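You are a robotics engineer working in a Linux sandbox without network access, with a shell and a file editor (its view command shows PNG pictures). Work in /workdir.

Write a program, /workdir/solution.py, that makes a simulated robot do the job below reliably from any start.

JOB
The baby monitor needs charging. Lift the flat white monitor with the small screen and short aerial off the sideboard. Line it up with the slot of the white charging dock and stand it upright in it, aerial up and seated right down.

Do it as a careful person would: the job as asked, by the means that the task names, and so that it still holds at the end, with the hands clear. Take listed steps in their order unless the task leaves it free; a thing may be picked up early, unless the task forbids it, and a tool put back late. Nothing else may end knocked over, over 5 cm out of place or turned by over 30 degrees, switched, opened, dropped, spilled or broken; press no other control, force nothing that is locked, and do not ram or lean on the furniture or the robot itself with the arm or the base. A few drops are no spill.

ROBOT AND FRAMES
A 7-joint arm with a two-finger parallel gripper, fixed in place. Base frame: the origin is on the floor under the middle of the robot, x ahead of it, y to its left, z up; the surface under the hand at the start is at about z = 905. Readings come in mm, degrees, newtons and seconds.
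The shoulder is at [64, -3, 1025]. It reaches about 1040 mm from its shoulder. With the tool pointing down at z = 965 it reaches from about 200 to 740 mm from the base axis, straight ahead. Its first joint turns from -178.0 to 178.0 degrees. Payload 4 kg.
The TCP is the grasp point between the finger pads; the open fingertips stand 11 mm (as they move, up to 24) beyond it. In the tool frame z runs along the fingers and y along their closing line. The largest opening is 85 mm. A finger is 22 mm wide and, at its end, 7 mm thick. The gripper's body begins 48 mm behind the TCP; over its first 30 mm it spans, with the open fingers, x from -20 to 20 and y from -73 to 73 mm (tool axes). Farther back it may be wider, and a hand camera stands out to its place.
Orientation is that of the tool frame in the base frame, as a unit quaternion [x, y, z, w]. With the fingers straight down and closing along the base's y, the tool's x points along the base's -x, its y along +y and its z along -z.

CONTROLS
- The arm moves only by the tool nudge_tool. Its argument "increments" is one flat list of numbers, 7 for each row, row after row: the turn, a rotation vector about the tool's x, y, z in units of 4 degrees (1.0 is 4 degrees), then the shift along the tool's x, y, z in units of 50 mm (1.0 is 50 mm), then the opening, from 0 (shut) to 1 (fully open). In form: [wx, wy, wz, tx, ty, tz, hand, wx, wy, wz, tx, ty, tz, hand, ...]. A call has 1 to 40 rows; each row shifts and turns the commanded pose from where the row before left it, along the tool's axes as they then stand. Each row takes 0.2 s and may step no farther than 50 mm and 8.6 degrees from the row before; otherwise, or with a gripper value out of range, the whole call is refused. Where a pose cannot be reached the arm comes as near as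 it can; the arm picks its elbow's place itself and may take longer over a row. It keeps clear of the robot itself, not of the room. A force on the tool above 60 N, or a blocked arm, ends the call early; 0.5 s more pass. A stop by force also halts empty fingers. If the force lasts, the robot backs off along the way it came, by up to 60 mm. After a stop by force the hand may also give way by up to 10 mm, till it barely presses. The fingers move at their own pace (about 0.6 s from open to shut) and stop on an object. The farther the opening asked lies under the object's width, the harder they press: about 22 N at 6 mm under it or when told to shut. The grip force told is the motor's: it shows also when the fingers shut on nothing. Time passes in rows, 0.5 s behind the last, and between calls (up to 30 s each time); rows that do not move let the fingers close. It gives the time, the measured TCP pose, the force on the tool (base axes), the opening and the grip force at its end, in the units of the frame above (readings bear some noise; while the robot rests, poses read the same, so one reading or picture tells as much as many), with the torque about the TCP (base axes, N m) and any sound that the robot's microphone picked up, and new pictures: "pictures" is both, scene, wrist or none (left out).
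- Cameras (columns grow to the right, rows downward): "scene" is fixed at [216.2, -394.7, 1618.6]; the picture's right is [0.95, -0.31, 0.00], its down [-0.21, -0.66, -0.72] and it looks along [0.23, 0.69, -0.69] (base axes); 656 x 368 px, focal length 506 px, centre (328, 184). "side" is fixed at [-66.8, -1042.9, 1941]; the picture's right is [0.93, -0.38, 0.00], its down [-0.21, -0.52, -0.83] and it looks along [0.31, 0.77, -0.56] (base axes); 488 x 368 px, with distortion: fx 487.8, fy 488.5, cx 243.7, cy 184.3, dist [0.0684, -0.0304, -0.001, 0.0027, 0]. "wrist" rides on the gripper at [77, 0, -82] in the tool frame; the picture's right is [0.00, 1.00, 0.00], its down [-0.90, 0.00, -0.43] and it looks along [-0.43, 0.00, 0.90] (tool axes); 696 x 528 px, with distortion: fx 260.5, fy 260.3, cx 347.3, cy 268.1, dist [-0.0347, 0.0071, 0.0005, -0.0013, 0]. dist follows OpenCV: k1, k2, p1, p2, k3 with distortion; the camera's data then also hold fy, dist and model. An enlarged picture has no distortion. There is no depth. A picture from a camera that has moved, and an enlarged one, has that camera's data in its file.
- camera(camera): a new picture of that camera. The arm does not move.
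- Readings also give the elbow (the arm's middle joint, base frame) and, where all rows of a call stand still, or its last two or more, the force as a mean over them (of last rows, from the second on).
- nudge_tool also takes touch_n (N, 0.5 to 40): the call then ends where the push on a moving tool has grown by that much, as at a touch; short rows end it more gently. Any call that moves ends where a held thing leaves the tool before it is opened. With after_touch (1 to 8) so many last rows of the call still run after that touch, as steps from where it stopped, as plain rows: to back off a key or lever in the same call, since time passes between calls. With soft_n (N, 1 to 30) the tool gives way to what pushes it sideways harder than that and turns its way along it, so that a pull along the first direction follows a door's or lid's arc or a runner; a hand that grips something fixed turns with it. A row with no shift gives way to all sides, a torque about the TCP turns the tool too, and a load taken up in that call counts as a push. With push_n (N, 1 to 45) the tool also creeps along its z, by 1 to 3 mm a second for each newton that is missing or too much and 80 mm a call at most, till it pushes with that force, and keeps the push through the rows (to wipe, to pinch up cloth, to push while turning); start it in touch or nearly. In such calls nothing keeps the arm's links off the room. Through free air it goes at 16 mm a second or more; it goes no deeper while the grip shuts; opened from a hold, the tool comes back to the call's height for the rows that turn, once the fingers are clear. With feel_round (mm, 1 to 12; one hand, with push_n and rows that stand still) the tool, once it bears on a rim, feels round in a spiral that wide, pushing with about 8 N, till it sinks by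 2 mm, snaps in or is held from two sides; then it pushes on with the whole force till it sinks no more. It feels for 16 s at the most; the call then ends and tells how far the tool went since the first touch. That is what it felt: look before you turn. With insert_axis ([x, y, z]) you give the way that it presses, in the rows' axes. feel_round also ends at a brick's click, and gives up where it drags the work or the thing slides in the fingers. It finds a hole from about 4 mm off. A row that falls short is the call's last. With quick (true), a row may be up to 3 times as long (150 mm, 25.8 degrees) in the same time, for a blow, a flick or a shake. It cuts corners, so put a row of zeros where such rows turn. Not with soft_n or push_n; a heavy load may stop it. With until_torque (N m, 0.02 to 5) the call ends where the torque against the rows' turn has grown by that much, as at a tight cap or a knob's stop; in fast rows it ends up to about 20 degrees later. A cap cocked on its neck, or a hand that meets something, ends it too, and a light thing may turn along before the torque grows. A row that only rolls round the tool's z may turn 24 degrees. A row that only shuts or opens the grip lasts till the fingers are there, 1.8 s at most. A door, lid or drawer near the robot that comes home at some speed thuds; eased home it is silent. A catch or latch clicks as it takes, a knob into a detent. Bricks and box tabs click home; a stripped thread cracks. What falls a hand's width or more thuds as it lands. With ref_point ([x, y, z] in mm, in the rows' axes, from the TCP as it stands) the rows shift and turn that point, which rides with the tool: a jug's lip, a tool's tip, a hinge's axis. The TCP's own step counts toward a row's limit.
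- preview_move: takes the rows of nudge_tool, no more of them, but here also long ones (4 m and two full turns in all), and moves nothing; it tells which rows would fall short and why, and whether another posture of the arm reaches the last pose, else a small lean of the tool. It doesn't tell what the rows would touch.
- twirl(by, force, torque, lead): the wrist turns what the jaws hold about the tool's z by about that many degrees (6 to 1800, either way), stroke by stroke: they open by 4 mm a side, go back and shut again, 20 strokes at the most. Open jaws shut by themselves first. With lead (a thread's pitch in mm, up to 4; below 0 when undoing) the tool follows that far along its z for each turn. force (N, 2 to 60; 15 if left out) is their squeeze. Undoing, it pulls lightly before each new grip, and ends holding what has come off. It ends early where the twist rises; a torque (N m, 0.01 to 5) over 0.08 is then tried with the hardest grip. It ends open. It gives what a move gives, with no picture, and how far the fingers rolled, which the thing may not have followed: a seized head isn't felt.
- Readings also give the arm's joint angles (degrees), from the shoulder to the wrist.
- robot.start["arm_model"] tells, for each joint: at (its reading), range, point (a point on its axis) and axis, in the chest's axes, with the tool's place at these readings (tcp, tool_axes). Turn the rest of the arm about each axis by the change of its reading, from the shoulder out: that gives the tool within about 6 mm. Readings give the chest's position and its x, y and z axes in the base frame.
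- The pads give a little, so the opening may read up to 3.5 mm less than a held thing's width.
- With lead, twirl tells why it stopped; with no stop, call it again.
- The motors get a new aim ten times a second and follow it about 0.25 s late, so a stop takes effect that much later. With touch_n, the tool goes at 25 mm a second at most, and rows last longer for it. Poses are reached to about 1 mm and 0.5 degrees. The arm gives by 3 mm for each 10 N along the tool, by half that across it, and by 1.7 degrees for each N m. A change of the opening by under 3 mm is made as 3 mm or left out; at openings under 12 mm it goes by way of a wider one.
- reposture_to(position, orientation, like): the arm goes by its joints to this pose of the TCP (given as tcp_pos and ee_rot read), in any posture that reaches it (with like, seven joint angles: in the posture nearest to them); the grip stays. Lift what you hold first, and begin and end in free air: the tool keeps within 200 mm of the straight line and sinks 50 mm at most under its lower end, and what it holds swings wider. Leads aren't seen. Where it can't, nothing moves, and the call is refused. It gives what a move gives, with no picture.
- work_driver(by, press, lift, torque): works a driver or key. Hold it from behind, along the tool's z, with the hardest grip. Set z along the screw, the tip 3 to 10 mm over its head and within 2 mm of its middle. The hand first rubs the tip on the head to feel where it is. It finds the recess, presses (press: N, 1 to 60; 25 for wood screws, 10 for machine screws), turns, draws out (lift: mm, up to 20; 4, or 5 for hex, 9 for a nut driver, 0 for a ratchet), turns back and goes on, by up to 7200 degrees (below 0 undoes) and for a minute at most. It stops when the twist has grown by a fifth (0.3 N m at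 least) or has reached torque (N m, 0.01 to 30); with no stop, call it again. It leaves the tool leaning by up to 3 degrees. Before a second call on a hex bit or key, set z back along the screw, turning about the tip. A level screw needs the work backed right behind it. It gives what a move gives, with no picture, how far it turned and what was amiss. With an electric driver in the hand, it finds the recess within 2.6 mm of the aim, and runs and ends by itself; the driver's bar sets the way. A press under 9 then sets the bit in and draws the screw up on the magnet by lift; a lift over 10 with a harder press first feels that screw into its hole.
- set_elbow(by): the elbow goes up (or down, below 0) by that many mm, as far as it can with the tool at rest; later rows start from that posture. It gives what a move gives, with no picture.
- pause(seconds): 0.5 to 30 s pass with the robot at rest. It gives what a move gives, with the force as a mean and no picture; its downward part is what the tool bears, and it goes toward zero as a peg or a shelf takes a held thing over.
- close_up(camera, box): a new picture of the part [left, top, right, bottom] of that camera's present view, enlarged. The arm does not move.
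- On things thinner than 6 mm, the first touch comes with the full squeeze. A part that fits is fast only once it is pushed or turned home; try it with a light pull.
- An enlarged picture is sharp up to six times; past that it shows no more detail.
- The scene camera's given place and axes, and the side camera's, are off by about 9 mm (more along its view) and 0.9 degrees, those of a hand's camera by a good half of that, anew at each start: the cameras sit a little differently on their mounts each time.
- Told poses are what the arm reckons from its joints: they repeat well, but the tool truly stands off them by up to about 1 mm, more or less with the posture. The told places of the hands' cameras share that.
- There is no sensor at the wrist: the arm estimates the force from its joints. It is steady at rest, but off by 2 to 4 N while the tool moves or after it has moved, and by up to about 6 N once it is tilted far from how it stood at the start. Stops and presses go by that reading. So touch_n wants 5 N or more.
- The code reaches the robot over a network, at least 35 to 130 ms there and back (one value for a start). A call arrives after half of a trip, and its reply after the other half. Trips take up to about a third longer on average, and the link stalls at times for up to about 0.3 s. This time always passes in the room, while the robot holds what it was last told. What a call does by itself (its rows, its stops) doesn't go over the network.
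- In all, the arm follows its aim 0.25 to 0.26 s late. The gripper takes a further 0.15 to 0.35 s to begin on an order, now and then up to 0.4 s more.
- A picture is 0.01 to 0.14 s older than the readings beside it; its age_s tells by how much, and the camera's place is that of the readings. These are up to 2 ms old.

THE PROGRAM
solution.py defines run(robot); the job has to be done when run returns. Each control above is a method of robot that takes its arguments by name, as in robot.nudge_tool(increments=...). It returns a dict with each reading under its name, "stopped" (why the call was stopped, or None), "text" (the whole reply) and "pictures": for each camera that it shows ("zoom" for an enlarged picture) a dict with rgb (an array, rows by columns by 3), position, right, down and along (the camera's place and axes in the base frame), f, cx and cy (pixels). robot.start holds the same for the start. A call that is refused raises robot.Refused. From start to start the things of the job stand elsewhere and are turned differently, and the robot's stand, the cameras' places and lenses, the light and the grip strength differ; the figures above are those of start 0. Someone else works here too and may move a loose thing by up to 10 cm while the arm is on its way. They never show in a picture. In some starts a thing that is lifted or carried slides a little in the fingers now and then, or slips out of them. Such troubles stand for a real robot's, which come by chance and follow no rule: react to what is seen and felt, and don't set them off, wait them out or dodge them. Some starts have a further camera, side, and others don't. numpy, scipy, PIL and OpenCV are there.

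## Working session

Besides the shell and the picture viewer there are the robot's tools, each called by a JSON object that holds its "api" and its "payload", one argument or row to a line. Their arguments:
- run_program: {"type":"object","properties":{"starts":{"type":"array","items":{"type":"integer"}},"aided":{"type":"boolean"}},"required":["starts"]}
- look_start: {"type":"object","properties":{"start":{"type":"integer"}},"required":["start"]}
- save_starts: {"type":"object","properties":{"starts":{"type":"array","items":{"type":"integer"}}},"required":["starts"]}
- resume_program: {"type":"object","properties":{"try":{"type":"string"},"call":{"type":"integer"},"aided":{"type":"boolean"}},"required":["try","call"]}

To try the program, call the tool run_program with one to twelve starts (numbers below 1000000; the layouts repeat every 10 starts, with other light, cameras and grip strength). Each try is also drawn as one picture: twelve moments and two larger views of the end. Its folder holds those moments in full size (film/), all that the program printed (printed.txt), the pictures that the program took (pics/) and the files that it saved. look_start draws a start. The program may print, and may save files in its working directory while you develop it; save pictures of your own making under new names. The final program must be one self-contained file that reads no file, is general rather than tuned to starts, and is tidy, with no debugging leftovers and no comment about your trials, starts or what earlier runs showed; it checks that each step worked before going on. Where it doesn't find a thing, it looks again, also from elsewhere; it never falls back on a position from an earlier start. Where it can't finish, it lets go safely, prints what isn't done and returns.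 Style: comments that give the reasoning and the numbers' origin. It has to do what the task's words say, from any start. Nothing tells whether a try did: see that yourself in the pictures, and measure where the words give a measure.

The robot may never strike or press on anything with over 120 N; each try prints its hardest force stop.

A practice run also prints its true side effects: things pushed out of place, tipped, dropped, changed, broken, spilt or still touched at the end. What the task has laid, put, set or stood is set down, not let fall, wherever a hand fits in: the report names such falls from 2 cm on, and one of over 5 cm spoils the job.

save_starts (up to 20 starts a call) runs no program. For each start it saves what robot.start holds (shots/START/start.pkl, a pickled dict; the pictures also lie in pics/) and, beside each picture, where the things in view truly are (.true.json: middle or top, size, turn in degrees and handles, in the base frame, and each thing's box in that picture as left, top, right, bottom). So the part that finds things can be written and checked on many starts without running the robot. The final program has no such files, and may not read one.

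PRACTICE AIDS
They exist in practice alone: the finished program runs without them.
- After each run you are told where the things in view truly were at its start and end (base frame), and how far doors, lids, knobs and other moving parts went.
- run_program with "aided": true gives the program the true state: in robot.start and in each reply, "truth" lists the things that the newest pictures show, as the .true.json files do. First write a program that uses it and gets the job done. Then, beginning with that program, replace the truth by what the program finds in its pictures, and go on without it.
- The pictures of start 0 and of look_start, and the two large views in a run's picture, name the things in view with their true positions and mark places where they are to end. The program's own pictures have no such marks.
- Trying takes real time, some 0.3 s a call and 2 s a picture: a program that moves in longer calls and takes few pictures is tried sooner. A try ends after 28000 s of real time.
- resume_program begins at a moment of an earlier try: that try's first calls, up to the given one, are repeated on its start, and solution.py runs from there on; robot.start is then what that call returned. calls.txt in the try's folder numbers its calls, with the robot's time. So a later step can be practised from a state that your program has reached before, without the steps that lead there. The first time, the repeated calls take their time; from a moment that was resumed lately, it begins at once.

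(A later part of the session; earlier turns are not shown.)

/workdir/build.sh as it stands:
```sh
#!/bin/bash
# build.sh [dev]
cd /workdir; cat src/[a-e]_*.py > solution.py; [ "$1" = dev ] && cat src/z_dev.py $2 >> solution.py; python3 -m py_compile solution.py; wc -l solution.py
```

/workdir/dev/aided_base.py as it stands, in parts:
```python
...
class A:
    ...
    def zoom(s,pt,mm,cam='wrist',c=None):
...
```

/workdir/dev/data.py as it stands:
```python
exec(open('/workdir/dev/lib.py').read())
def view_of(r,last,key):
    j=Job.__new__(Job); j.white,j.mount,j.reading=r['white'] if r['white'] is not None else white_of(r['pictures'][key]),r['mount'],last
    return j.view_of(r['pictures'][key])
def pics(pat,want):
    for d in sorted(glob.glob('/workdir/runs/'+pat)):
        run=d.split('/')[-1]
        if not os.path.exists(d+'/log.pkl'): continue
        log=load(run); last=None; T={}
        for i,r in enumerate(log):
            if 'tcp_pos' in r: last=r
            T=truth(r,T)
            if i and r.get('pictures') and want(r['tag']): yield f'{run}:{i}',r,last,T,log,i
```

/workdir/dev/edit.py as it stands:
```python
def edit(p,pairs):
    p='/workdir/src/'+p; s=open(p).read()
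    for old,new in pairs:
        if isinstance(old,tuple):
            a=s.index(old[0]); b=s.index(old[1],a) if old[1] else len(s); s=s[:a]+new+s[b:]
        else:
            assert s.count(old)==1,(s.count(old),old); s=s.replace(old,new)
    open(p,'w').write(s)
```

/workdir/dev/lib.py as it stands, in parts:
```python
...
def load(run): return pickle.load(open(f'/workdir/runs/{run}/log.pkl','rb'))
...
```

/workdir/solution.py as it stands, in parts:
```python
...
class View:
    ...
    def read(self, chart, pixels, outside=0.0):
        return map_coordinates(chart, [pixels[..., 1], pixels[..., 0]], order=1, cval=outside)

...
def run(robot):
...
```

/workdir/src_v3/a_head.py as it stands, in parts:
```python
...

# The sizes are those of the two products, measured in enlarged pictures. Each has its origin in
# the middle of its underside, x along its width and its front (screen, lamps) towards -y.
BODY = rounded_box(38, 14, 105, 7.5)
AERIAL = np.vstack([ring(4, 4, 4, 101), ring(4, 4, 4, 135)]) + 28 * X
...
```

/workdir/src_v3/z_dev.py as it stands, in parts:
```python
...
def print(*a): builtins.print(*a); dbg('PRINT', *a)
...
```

View /workdir/runs/027_start209/film.png

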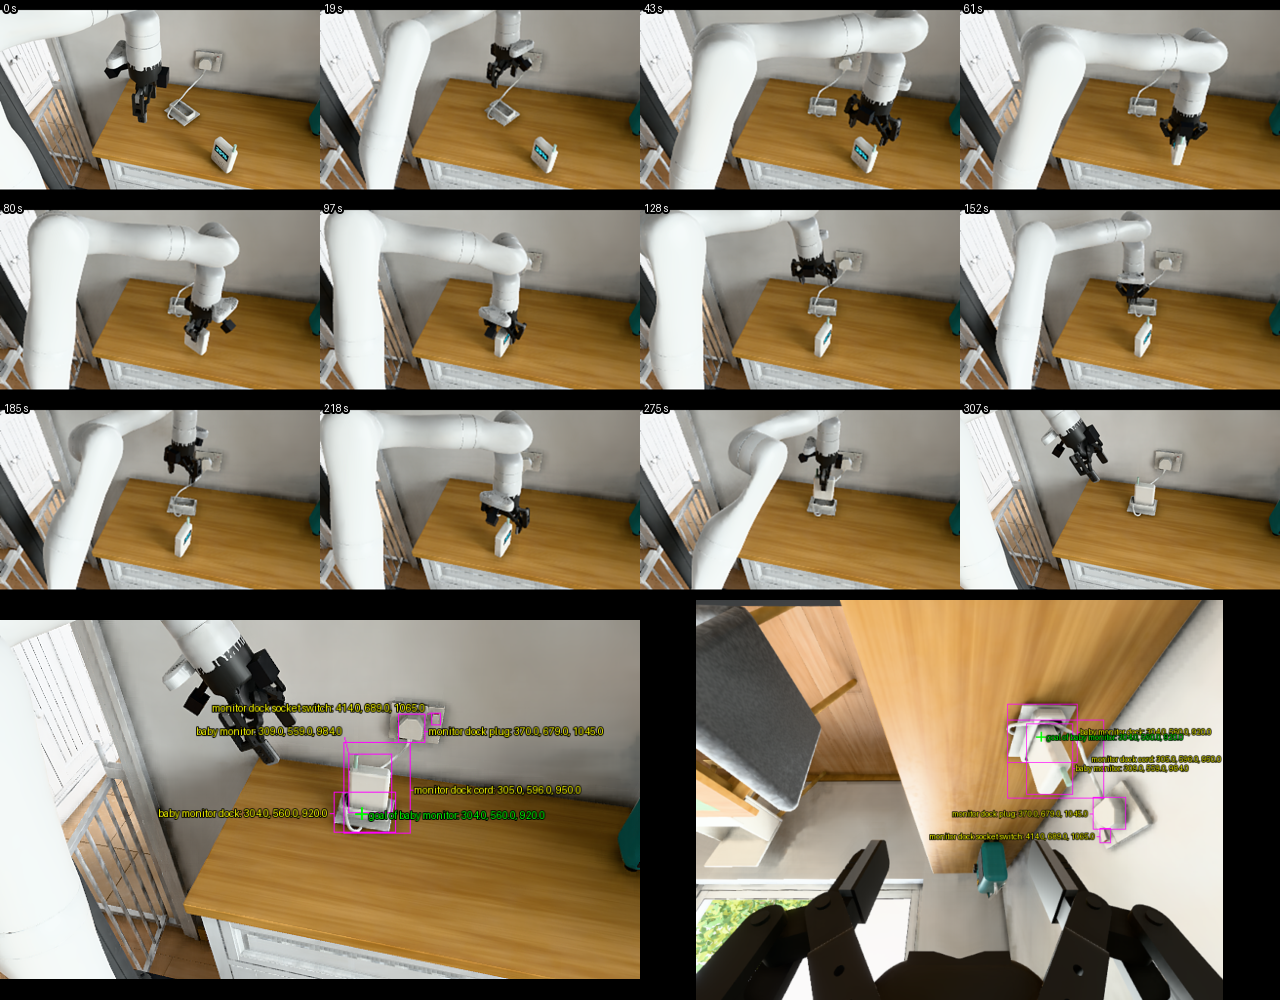

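```bash
cd /workdir && python3 -c "
import json,glob
f=sorted(glob.glob('shots/0/**/*scene*.true.json',recursive=True))[0]
d=json.load(open(f)); print(json.dumps(d)[:900])"; cat > /tmp/fuzz.py <<'EOF'
exec(open('/workdir/dev/data.py').read())
import warnings; warnings.simplefilter('ignore')
log=load('027_start204'); start=log[0]
pic0=next(r for r in log if r['tag']=='survey/overviews' and r.get('pictures'))['pictures']['wrist']
rng=np.random.default_rng(0)
for kind in ('black','white','wood','noise'):
    def img(p):
        a=np.zeros_like(p['rgb'])
        if kind=='white': a[:]=240
        if kind=='wood': a[:]=(170,120,50)
        if kind=='noise': a=cv2.resize(rng.integers(0,255,(12,16,3)).astype(np.uint8),a.shape[1::-1])
        return dict(p,rgb=a)
    class R:
        class Refused(Exception): pass
        n=0
        def __init__(s): s.start=dict(start,pictures={k:img(v) for k,v in start['pictures'].items()})
        def __getattr__(s,name):
            def call(**kw):
                s.n+=1; return dict(start,stopped=None,pictures={'wrist':img(pic0),'zoom':img(pic0)})
            return call
    r=R(); t=time.time(); run(r); print('  ',kind,r.n,'calls',round(time.time()-t),'s')
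EOF
timeout 550 python3 /tmp/fuzz.py; grep -n -i "start [0-9]\|trial\|layout\|practice\|debug\|truth\|open(" solution.py
```

```text
{"time_s": 0.0, "things": [{"name": "baby monitor", "centre": [576.0, 15.0, 972.0], "size": [76.0, 28.0, 135.0], "yaw": -51.0, "tilt": 0, "foot_top_z": [905.0, 1040.0], "box": [426, 227, 484, 293]}, {"name": "baby monitor dock", "top": [535.0, 162.0, 917.0], "size": [84.0, 34.0], "yaw": -73.0}, {"name": "baby monitor dock", "centre": [535.0, 162.0, 920.0], "size": [110.0, 90.0, 30.0], "yaw": -73.0, "tilt": 0, "foot_top_z": [905.0, 935.0], "box": [354, 207, 427, 251]}, {"name": "monitor dock cord", "centre": [684.0, 175.0, 934.0], "corners": [[631.0, 139.0, 913.0], [732.0, 195.0, 934.0], [741.0, 220.0, 1008.0], [579.0, 175.0, 910.0]], "top_z": 1015.0, "box": [417, 140, 485, 219]}, {"name": "monitor dock plug", "centre": [742.0, 219.0, 1045.0], "size": [48.0, 48.0, 22.0], "yaw": -45.0, "tilt": 90, "foot_top_z": [1021.0, 1069.0], "box": [473, 110, 503, 141]}, {"name": "monitor dock socket s
The monitor is not in its dock: the monitor and its dock were not both found
   black 18 calls 0 s
The monitor is not in its dock: the monitor and its dock were not both found
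   white 18 calls 1 s
The monitor is not in its dock: the monitor and its dock were not both found
   wood 18 calls 1 s
The monitor is not in its dock: the monitor and its dock were not both found
   noise 20 calls 21 s
```

```bash
cd /workdir && cat > /tmp/ed.py <<'EOF'
exec(open('dev/edit.py').read())
edit('a_head.py', [
('''# The sizes are those of the two products, measured in enlarged pictures. Each has its origin in
# the middle of its underside, x along its width and its front (screen, lamps) towards -y.
''','''# The two products are listed as 76 x 28 x 135 (with the aerial) and 110 x 90 x 30; the finer
# measures are read from enlarged pictures. Each has its origin in the middle of its underside,
# x along its width and its front (screen, lamps) towards -y.
'''),
])
EOF
python3 /tmp/ed.py; ./build.sh; awk 'length>110{print FNR": "length}' solution.py; tail -14 solution.py; cp solution.py solution_final.py
```

```text
1306 solution.py


def run(robot):
    job = Job(robot)
    try:
        job.work()
        print("The monitor stands in its dock, seated right down.")
    except (Stuck, Trouble, robot.Refused) as reason:
        with contextlib.suppress(Trouble, robot.Refused):
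            if job.grip:
                job.put_down()
        with contextlib.suppress(robot.Refused):
            job.withdraw()
        print(f"The monitor is not in its dock: {reason}")
```

{"api": "run_program", "payload": {
  "starts": [300,301,302,303,304,305,306,307,308,309]
}}

```text
start 300: the program ran to its end; ended at 56 s after 39 calls; force stops 0; side effects: none; picture: runs/028_start300/film.png
truly, at the start (base frame, mm): baby monitor middle [576.0, 15.0, 972.0], turned -51.0 degrees; baby monitor dock top [535.0, 162.0, 917.0], turned -73.0 degrees; baby monitor dock middle [535.0, 162.0, 920.0], turned -73.0 degrees
truly, at the end (base frame, mm): baby monitor middle [535.0, 162.0, 984.0], turned -73.0 degrees; baby monitor dock top [535.0, 162.0, 917.0], turned -73.0 degrees; baby monitor dock middle [535.0, 162.0, 920.0], turned -73.0 degrees; monitor dock plug middle [742.0, 219.0, 1045.0], turned -45.0 degrees; monitor dock cord middle [684.0, 175.0, 934.0]; monitor dock socket switch middle [780.0, 195.0, 1065.0], turned to 20.0 degrees (shut 0.0, open 20.0)
truly, parts that move: monitor dock socket switch turns from 0 (shut) to 20 (open) degrees: 20 at the start, 20 to 20 on the way, 20 at the end; sideboard drawer slides from 0 (shut) to 260 (open) mm: 0 at the start, 0 to 0 on the way, 0 at the end
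The monitor stands in its dock, seated right down.

start 301: the program ran to its end; ended at 96 s after 67 calls; force stops 0; side effects: none; picture: runs/028_start301/film.png
truly, at the start (base frame, mm): baby monitor middle [659.0, -134.0, 972.0], turned -61.0 degrees; baby monitor dock top [571.0, 127.0, 917.0], turned 38.0 degrees
truly, at the end (base frame, mm): baby monitor middle [570.0, 126.0, 984.0], turned 39.0 degrees; baby monitor dock top [571.0, 127.0, 917.0], turned 38.0 degrees; baby monitor dock middle [571.0, 127.0, 920.0], turned 38.0 degrees; monitor dock cord middle [662.0, 183.0, 948.0]; monitor dock plug middle [778.0, 184.0, 1045.0], turned -45.0 degrees; monitor dock socket switch middle [815.0, 159.0, 1065.0], turned to 20.0 degrees (shut 0.0, open 20.0)
truly, parts that move: monitor dock socket switch turns from 0 (shut) to 20 (open) degrees: 20 at the start, 20 to 20 on the way, 20 at the end; sideboard drawer slides from 0 (shut) to 260 (open) mm: 0 at the start, 0 to 0 on the way, 0 at the end
The monitor stands in its dock, seated right down.

start 302: the program ran to its end; ended at 57 s after 43 calls; force stops 0; side effects: none; picture: runs/028_start302/film.png
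truly, at the start (base frame, mm): baby monitor middle [532.0, -10.0, 972.0], turned 12.0 degrees; baby monitor dock top [605.0, 138.0, 917.0], turned 56.0 degrees; baby monitor dock middle [605.0, 138.0, 920.0], turned 56.0 degrees; monitor dock cord middle [662.0, 213.0, 932.0]; monitor dock plug middle [742.0, 219.0, 1045.0], turned -45.0 degrees; monitor dock socket switch middle [780.0, 195.0, 1065.0], turned to 20.0 degrees (shut 0.0, open 20.0)
truly, at the end (base frame, mm): baby monitor middle [605.0, 138.0, 984.0], turned 55.0 degrees; baby monitor dock top [605.0, 138.0, 917.0], turned 56.0 degrees; baby monitor dock middle [605.0, 138.0, 920.0], turned 56.0 degrees; monitor dock cord middle [662.0, 213.0, 932.0]; monitor dock plug middle [742.0, 219.0, 1045.0], turned -45.0 degrees; monitor dock socket switch middle [780.0, 195.0, 1065.0], turned to 20.0 degrees (shut 0.0, open 20.0)
truly, parts that move: monitor dock socket switch turns from 0 (shut) to 20 (open) degrees: 20 at the start, 20 to 20 on the way, 20 at the end; sideboard drawer slides from 0 (shut) to 260 (open) mm: 0 at the start, 0 to 0 on the way, 0 at the end
The monitor stands in its dock, seated right down.

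start 303: the program ran to its end; ended at 73 s after 53 calls; force stops 0; side effects: none; picture: runs/028_start303/film.png
truly, at the start (base frame, mm): baby monitor middle [525.0, 4.0, 972.0], turned -168.0 degrees; baby monitor dock top [642.0, 232.0, 917.0], turned 39.0 degrees; baby monitor dock middle [642.0, 232.0, 920.0], turned 39.0 degrees; monitor dock plug middle [742.0, 219.0, 1045.0], turned -45.0 degrees; monitor dock cord middle [673.0, 285.0, 954.0]; monitor dock socket switch middle [780.0, 195.0, 1065.0], turned to 20.0 degrees (shut 0.0, open 20.0)
truly, at the end (base frame, mm): baby monitor middle [643.0, 233.0, 984.0], turned 39.0 degrees; baby monitor dock top [642.0, 232.0, 917.0], turned 39.0 degrees; monitor dock plug middle [742.0, 219.0, 1045.0], turned -45.0 degrees; baby monitor dock middle [642.0, 232.0, 920.0], turned 39.0 degrees; monitor dock cord middle [673.0, 285.0, 954.0]; monitor dock socket switch middle [780.0, 195.0, 1065.0], turned to 20.0 degrees (shut 0.0, open 20.0)
truly, parts that move: monitor dock socket switch turns from 0 (shut) to 20 (open) degrees: 20 at the start, 20 to 20 on the way, 20 at the end
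The monitor stands in its dock, seated right down.

start 304: the program ran to its end; ended at 200 s after 130 calls; force stops 0; side effects: none; picture: runs/028_start304/film.png
truly, at the start (base frame, mm): baby monitor middle [547.0, -58.0, 972.0], turned 34.0 degrees; baby monitor dock top [798.0, 49.0, 917.0], turned 120.0 degrees
truly, at the end (base frame, mm): baby monitor middle [799.0, 51.0, 985.0], turned 119.0 degrees; baby monitor dock top [798.0, 49.0, 917.0], turned 120.0 degrees; monitor dock plug middle [778.0, 184.0, 1045.0], turned -45.0 degrees; monitor dock socket switch middle [815.0, 159.0, 1065.0], turned to 20.0 degrees (shut 0.0, open 20.0); monitor dock cord middle [759.0, 128.0, 932.0]; baby monitor dock middle [798.0, 49.0, 920.0], turned 120.0 degrees
truly, parts that move: monitor dock socket switch turns from 0 (shut) to 20 (open) degrees: 20 at the start, 20 to 20 on the way, 20 at the end; sideboard drawer slides from 0 (shut) to 260 (open) mm: 0 at the start, 0 to 0 on the way, 0 at the end
The monitor has slid in the fingers; allowing for it.
The monitor slipped out of the fingers.
The monitor is no longer where it was.
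The monitor slipped out of the fingers.
The monitor slipped out of the fingers.
The monitor stands in its dock, seated right down.

start 305: the program ran to its end; ended at 85 s after 61 calls; force stops 0; side effects: none; picture: runs/028_start305/film.png
truly, at the start (base frame, mm): baby monitor middle [540.0, -15.0, 972.0], turned -81.0 degrees; baby monitor dock top [535.0, 162.0, 917.0], turned 40.0 degrees
truly, at the end (base frame, mm): baby monitor middle [535.0, 161.0, 984.0], turned 40.0 degrees; baby monitor dock top [535.0, 162.0, 917.0], turned 40.0 degrees; baby monitor dock middle [535.0, 162.0, 920.0], turned 40.0 degrees; monitor dock cord middle [625.0, 218.0, 949.0]; monitor dock plug middle [742.0, 219.0, 1045.0], turned -45.0 degrees; monitor dock socket switch middle [780.0, 195.0, 1065.0], turned to 20.0 degrees (shut 0.0, open 20.0)
truly, parts that move: monitor dock socket switch turns from 0 (shut) to 20 (open) degrees: 20 at the start, 20 to 20 on the way, 20 at the end
The monitor stands in its dock, seated right down.

start 306: the program ran to its end; ended at 100 s after 65 calls; force stops 0; side effects: none; picture: runs/028_start306/film.png
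truly, at the start (base frame, mm): baby monitor middle [680.0, -265.0, 972.0], turned 127.0 degrees; baby monitor dock top [589.0, 152.0, 917.0], turned 98.0 degrees
truly, at the end (base frame, mm): baby monitor middle [589.0, 154.0, 984.0], turned 98.0 degrees; baby monitor dock top [589.0, 152.0, 917.0], turned 98.0 degrees; baby monitor dock middle [589.0, 152.0, 920.0], turned 98.0 degrees; monitor dock cord middle [628.0, 202.0, 950.0]; monitor dock plug middle [742.0, 219.0, 1045.0], turned -45.0 degrees; monitor dock socket switch middle [780.0, 195.0, 1065.0], turned to 20.0 degrees (shut 0.0, open 20.0)
truly, parts that move: monitor dock socket switch turns from 0 (shut) to 20 (open) degrees: 20 at the start, 20 to 20 on the way, 20 at the end; sideboard drawer slides from 0 (shut) to 260 (open) mm: 0 at the start, 0 to 0 on the way, 0 at the end; radio volume knob turns from 0 (shut) to 270 (open) degrees: 0 at the start, 0 to 0 on the way, 0 at the end; radio tuning knob turns from 0 (shut) to 270 (open) degrees: 0 at the start, 0 to 0 on the way, 0 at the end
The monitor has slid too far in the fingers.
The monitor stands in its dock, seated right down.

start 307: the program ran to its end; ended at 124 s after 85 calls; force stops 0; side effects: none; picture: runs/028_start307/film.png
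truly, at the start (base frame, mm): baby monitor middle [581.0, -42.0, 972.0], turned -6.0 degrees; baby monitor dock top [623.0, 116.0, 917.0], turned 73.0 degrees
truly, at the end (base frame, mm): baby monitor middle [622.0, 116.0, 984.0], turned 73.0 degrees; baby monitor dock top [623.0, 116.0, 917.0], turned 73.0 degrees; baby monitor dock middle [623.0, 116.0, 920.0], turned 73.0 degrees; monitor dock cord middle [675.0, 175.0, 941.0]; monitor dock plug middle [778.0, 184.0, 1045.0], turned -45.0 degrees; monitor dock socket switch middle [815.0, 159.0, 1065.0], turned to 20.0 degrees (shut 0.0, open 20.0)
truly, parts that move: monitor dock socket switch turns from 0 (shut) to 20 (open) degrees: 20 at the start, 20 to 20 on the way, 20 at the end; sideboard drawer slides from 0 (shut) to 260 (open) mm: 0 at the start, 0 to 0 on the way, 0 at the end
The monitor has slid too far in the fingers.
The monitor has slid too far in the fingers.
The monitor stands in its dock, seated right down.

start 308: the program ran to its end; ended at 180 s after 112 calls; force stops 0; side effects: none; picture: runs/028_start308/film.png
truly, at the start (base frame, mm): baby monitor middle [701.0, -180.0, 972.0], turned -153.0 degrees; baby monitor dock top [538.0, 163.0, 917.0], turned 173.0 degrees; baby monitor dock middle [538.0, 163.0, 920.0], turned 173.0 degrees; monitor dock cord middle [633.0, 160.0, 960.0]; monitor dock plug middle [742.0, 219.0, 1045.0], turned -45.0 degrees; monitor dock socket switch middle [780.0, 195.0, 1065.0], turned to 20.0 degrees (shut 0.0, open 20.0)
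truly, at the end (base frame, mm): baby monitor middle [537.0, 163.0, 984.0], turned 173.0 degrees; baby monitor dock top [538.0, 163.0, 917.0], turned 173.0 degrees; baby monitor dock middle [538.0, 163.0, 920.0], turned 173.0 degrees; monitor dock cord middle [633.0, 160.0, 960.0]; monitor dock plug middle [742.0, 219.0, 1045.0], turned -45.0 degrees; monitor dock socket switch middle [780.0, 195.0, 1065.0], turned to 20.0 degrees (shut 0.0, open 20.0)
truly, parts that move: monitor dock socket switch turns from 0 (shut) to 20 (open) degrees: 20 at the start, 20 to 20 on the way, 20 at the end; radio volume knob turns from 0 (shut) to 270 (open) degrees: 0 at the start, 0 to 0 on the way, 0 at the end; radio tuning knob turns from 0 (shut) to 270 (open) degrees: 0 at the start, 0 to 0 on the way, 0 at the end
The monitor slipped out of the fingers.
The monitor has slid too far in the fingers.
The monitor has slid too far in the fingers.
The monitor has slid in the fingers; allowing for it.
The monitor stands in its dock, seated right down.

start 309: the program ran to its end; ended at 103 s after 74 calls; force stops 0; side effects: none; picture: runs/028_start309/film.png
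truly, at the start (base frame, mm): baby monitor middle [470.0, 324.0, 972.0], turned -42.0 degrees; baby monitor dock top [309.0, 523.0, 917.0], turned 145.0 degrees; baby monitor dock middle [309.0, 523.0, 920.0], turned 145.0 degrees; monitor dock cord middle [309.0, 585.0, 950.0]; monitor dock plug middle [370.0, 679.0, 1045.0], turned 0.0 degrees; monitor dock socket switch middle [414.0, 689.0, 1065.0], turned to 20.0 degrees (shut 0.0, open 20.0)
truly, at the end (base frame, mm): baby monitor middle [311.0, 523.0, 984.0], turned 144.0 degrees; baby monitor dock top [307.0, 524.0, 917.0], turned 145.0 degrees; baby monitor dock middle [307.0, 524.0, 920.0], turned 145.0 degrees; monitor dock cord middle [306.0, 586.0, 951.0]; monitor dock plug middle [370.0, 679.0, 1045.0], turned 0.0 degrees; monitor dock socket switch middle [414.0, 689.0, 1065.0], turned to 20.0 degrees (shut 0.0, open 20.0)
truly, parts that move: monitor dock socket switch turns from 0 (shut) to 20 (open) degrees: 20 at the start, 20 to 20 on the way, 20 at the end; sideboard drawer slides from 0 (shut) to 260 (open) mm: 0 at the start, 0 to 0 on the way, 0 at the end
The cord lies across the slot; moving it aside.
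The monitor has slid in the fingers; allowing for it.
The monitor stands in its dock, seated right down.
```

```bash
cd /workdir && cmp solution.py solution_final.py && python3 - <<'EOF'
from PIL import Image, ImageDraw
import glob
runs=sorted(glob.glob('runs/028_*'))
W,H=340,260
im=Image.new('RGB',(W*5,H*2))
for i,d in enumerate(runs):
    p=Image.open(sorted(glob.glob(d+'/pics/*zoom.png'))[-1]); p.thumbnail((W,H)); ImageDraw.Draw(p).text((4,4),d[-8:],fill='red'); im.paste(p,(i%5*W,i//5*H))
im.save('/tmp/ends.png')
fs=sorted(glob.glob('runs/028_start304/pics/*wrist.png'))[1:]
W,H=232,176
im=Image.new('RGB',(W*8,H*((len(fs)+7)//8)))
for i,f in enumerate(fs):
    p=Image.open(f).resize((W,H)); ImageDraw.Draw(p).text((4,4),f.split('/')[-1][:3],fill='red'); im.paste(p,(i%8*W,i//8*H))
im.save('/tmp/m304.png')
im=Image.new('RGB',(1280,1800))
for i,k in enumerate((306,307,308)): im.paste(Image.open(f'runs/028_start{k}/film.png').crop((0,0,1280,600)),(0,600*i))
im.save('/tmp/films.png')
EOF
```

```text
(no output)
```

View /tmp/m304.png

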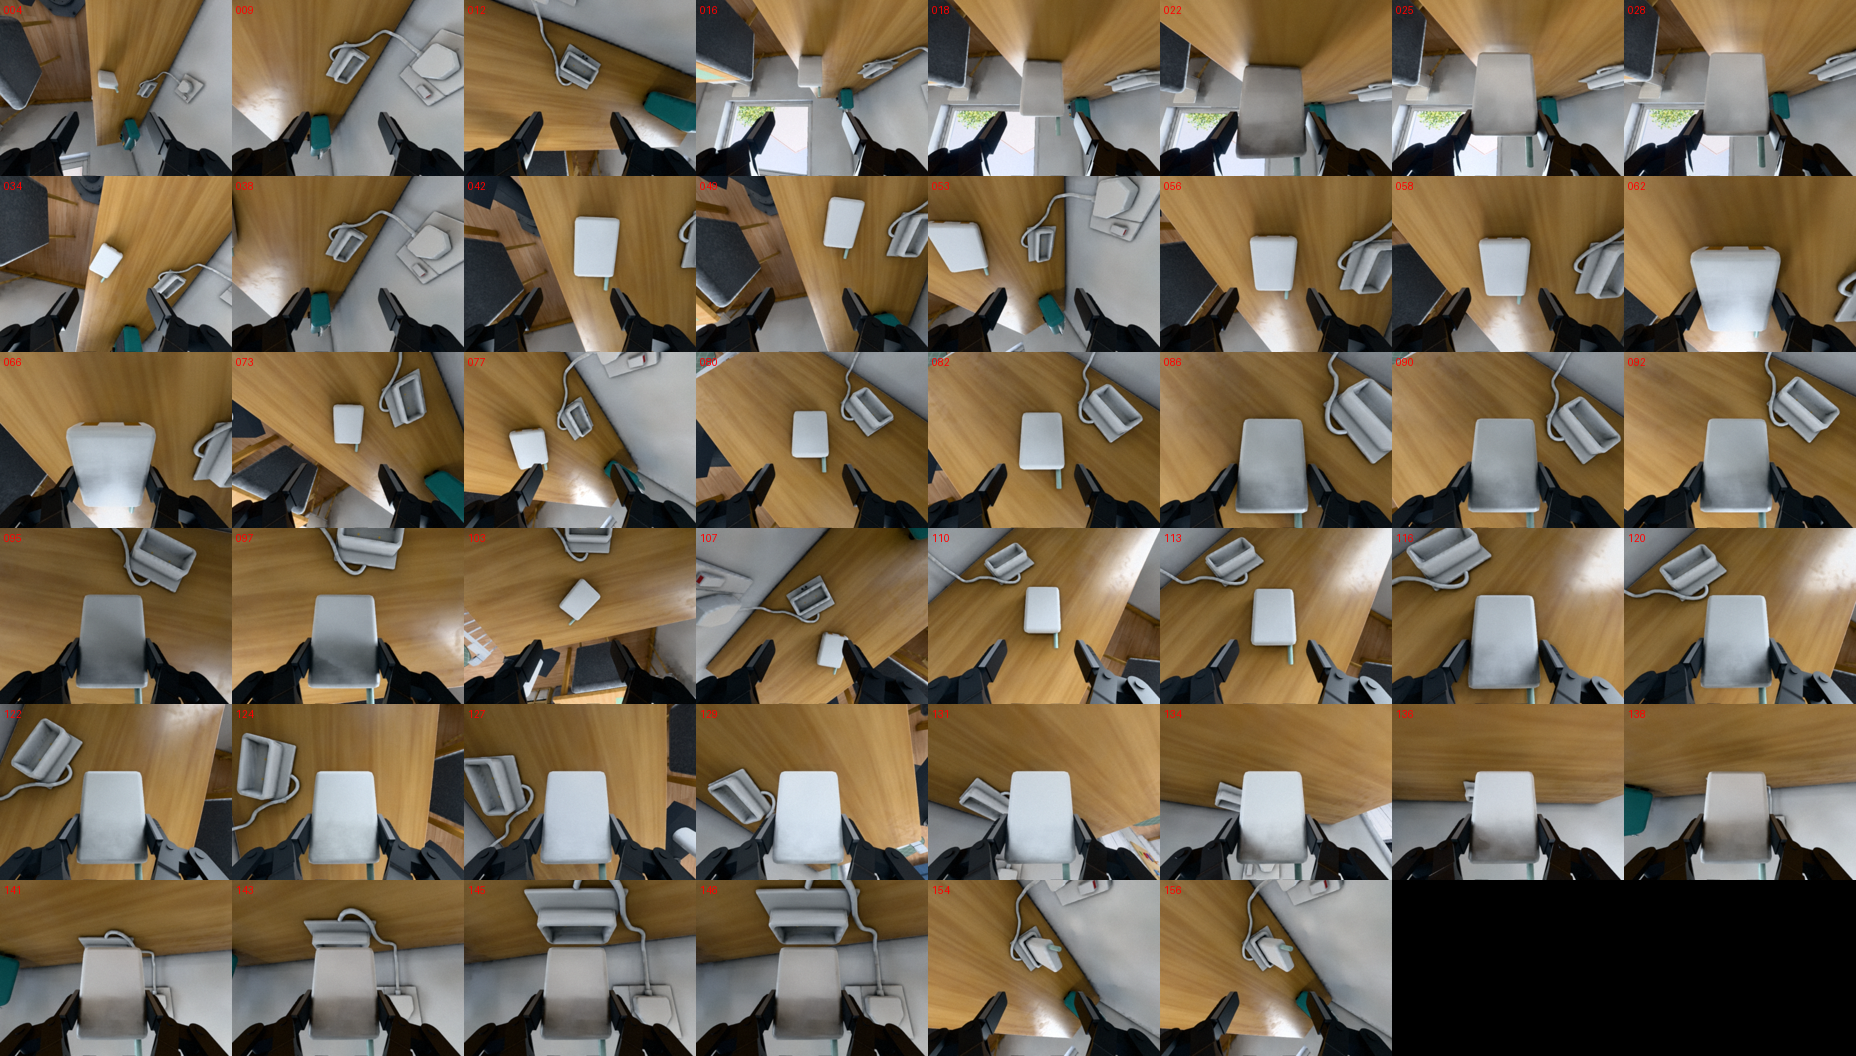

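View /tmp/films.png

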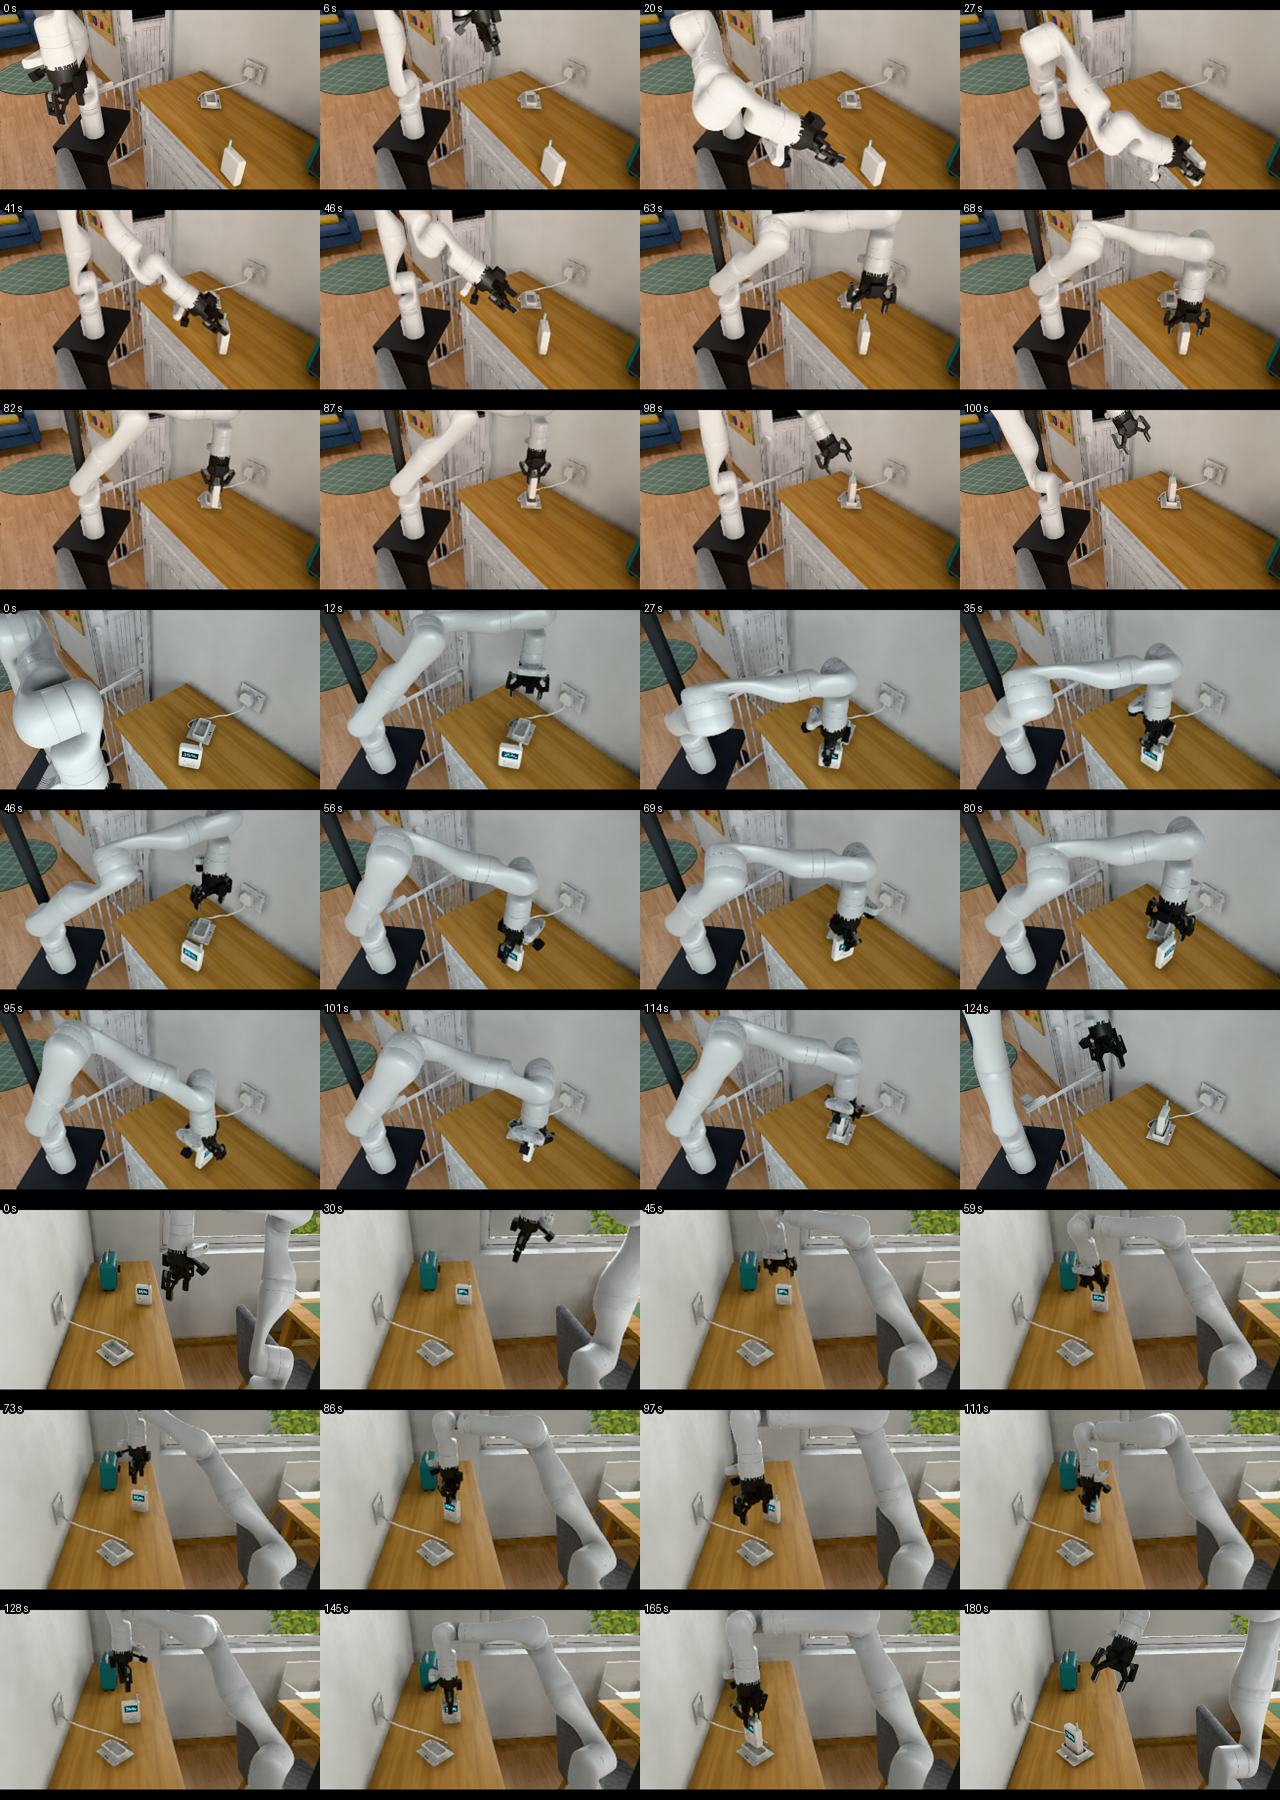

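View /tmp/ends.png

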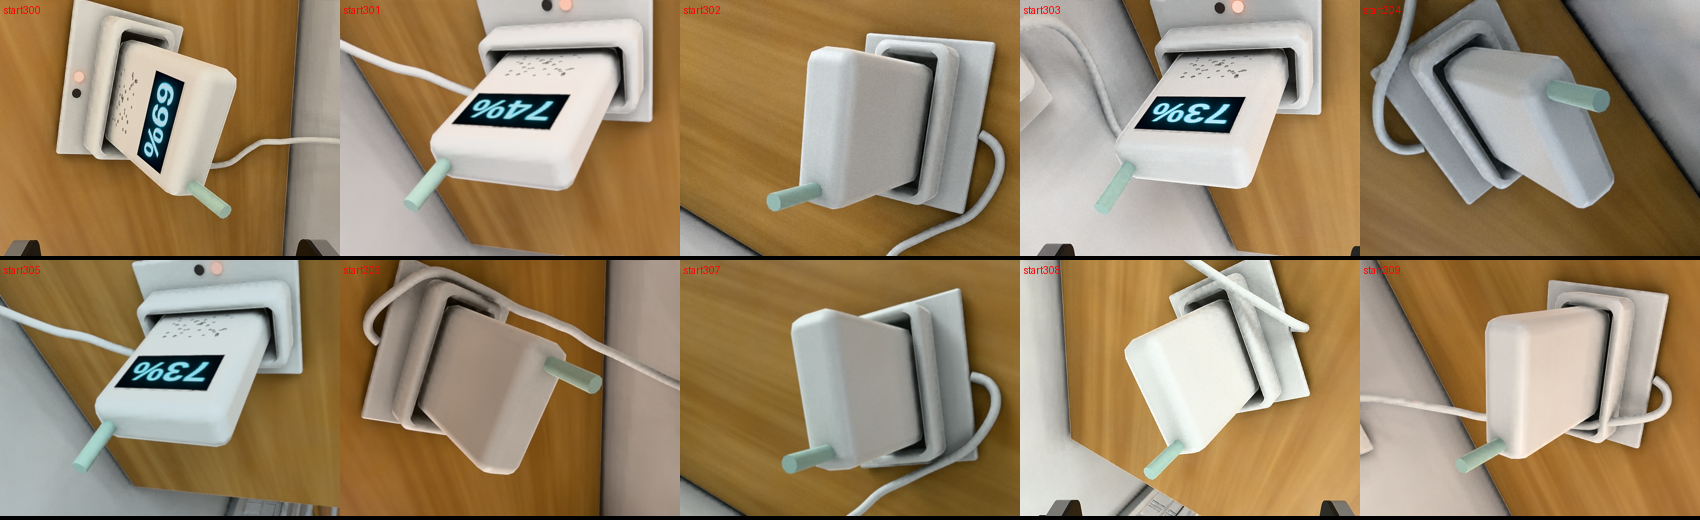

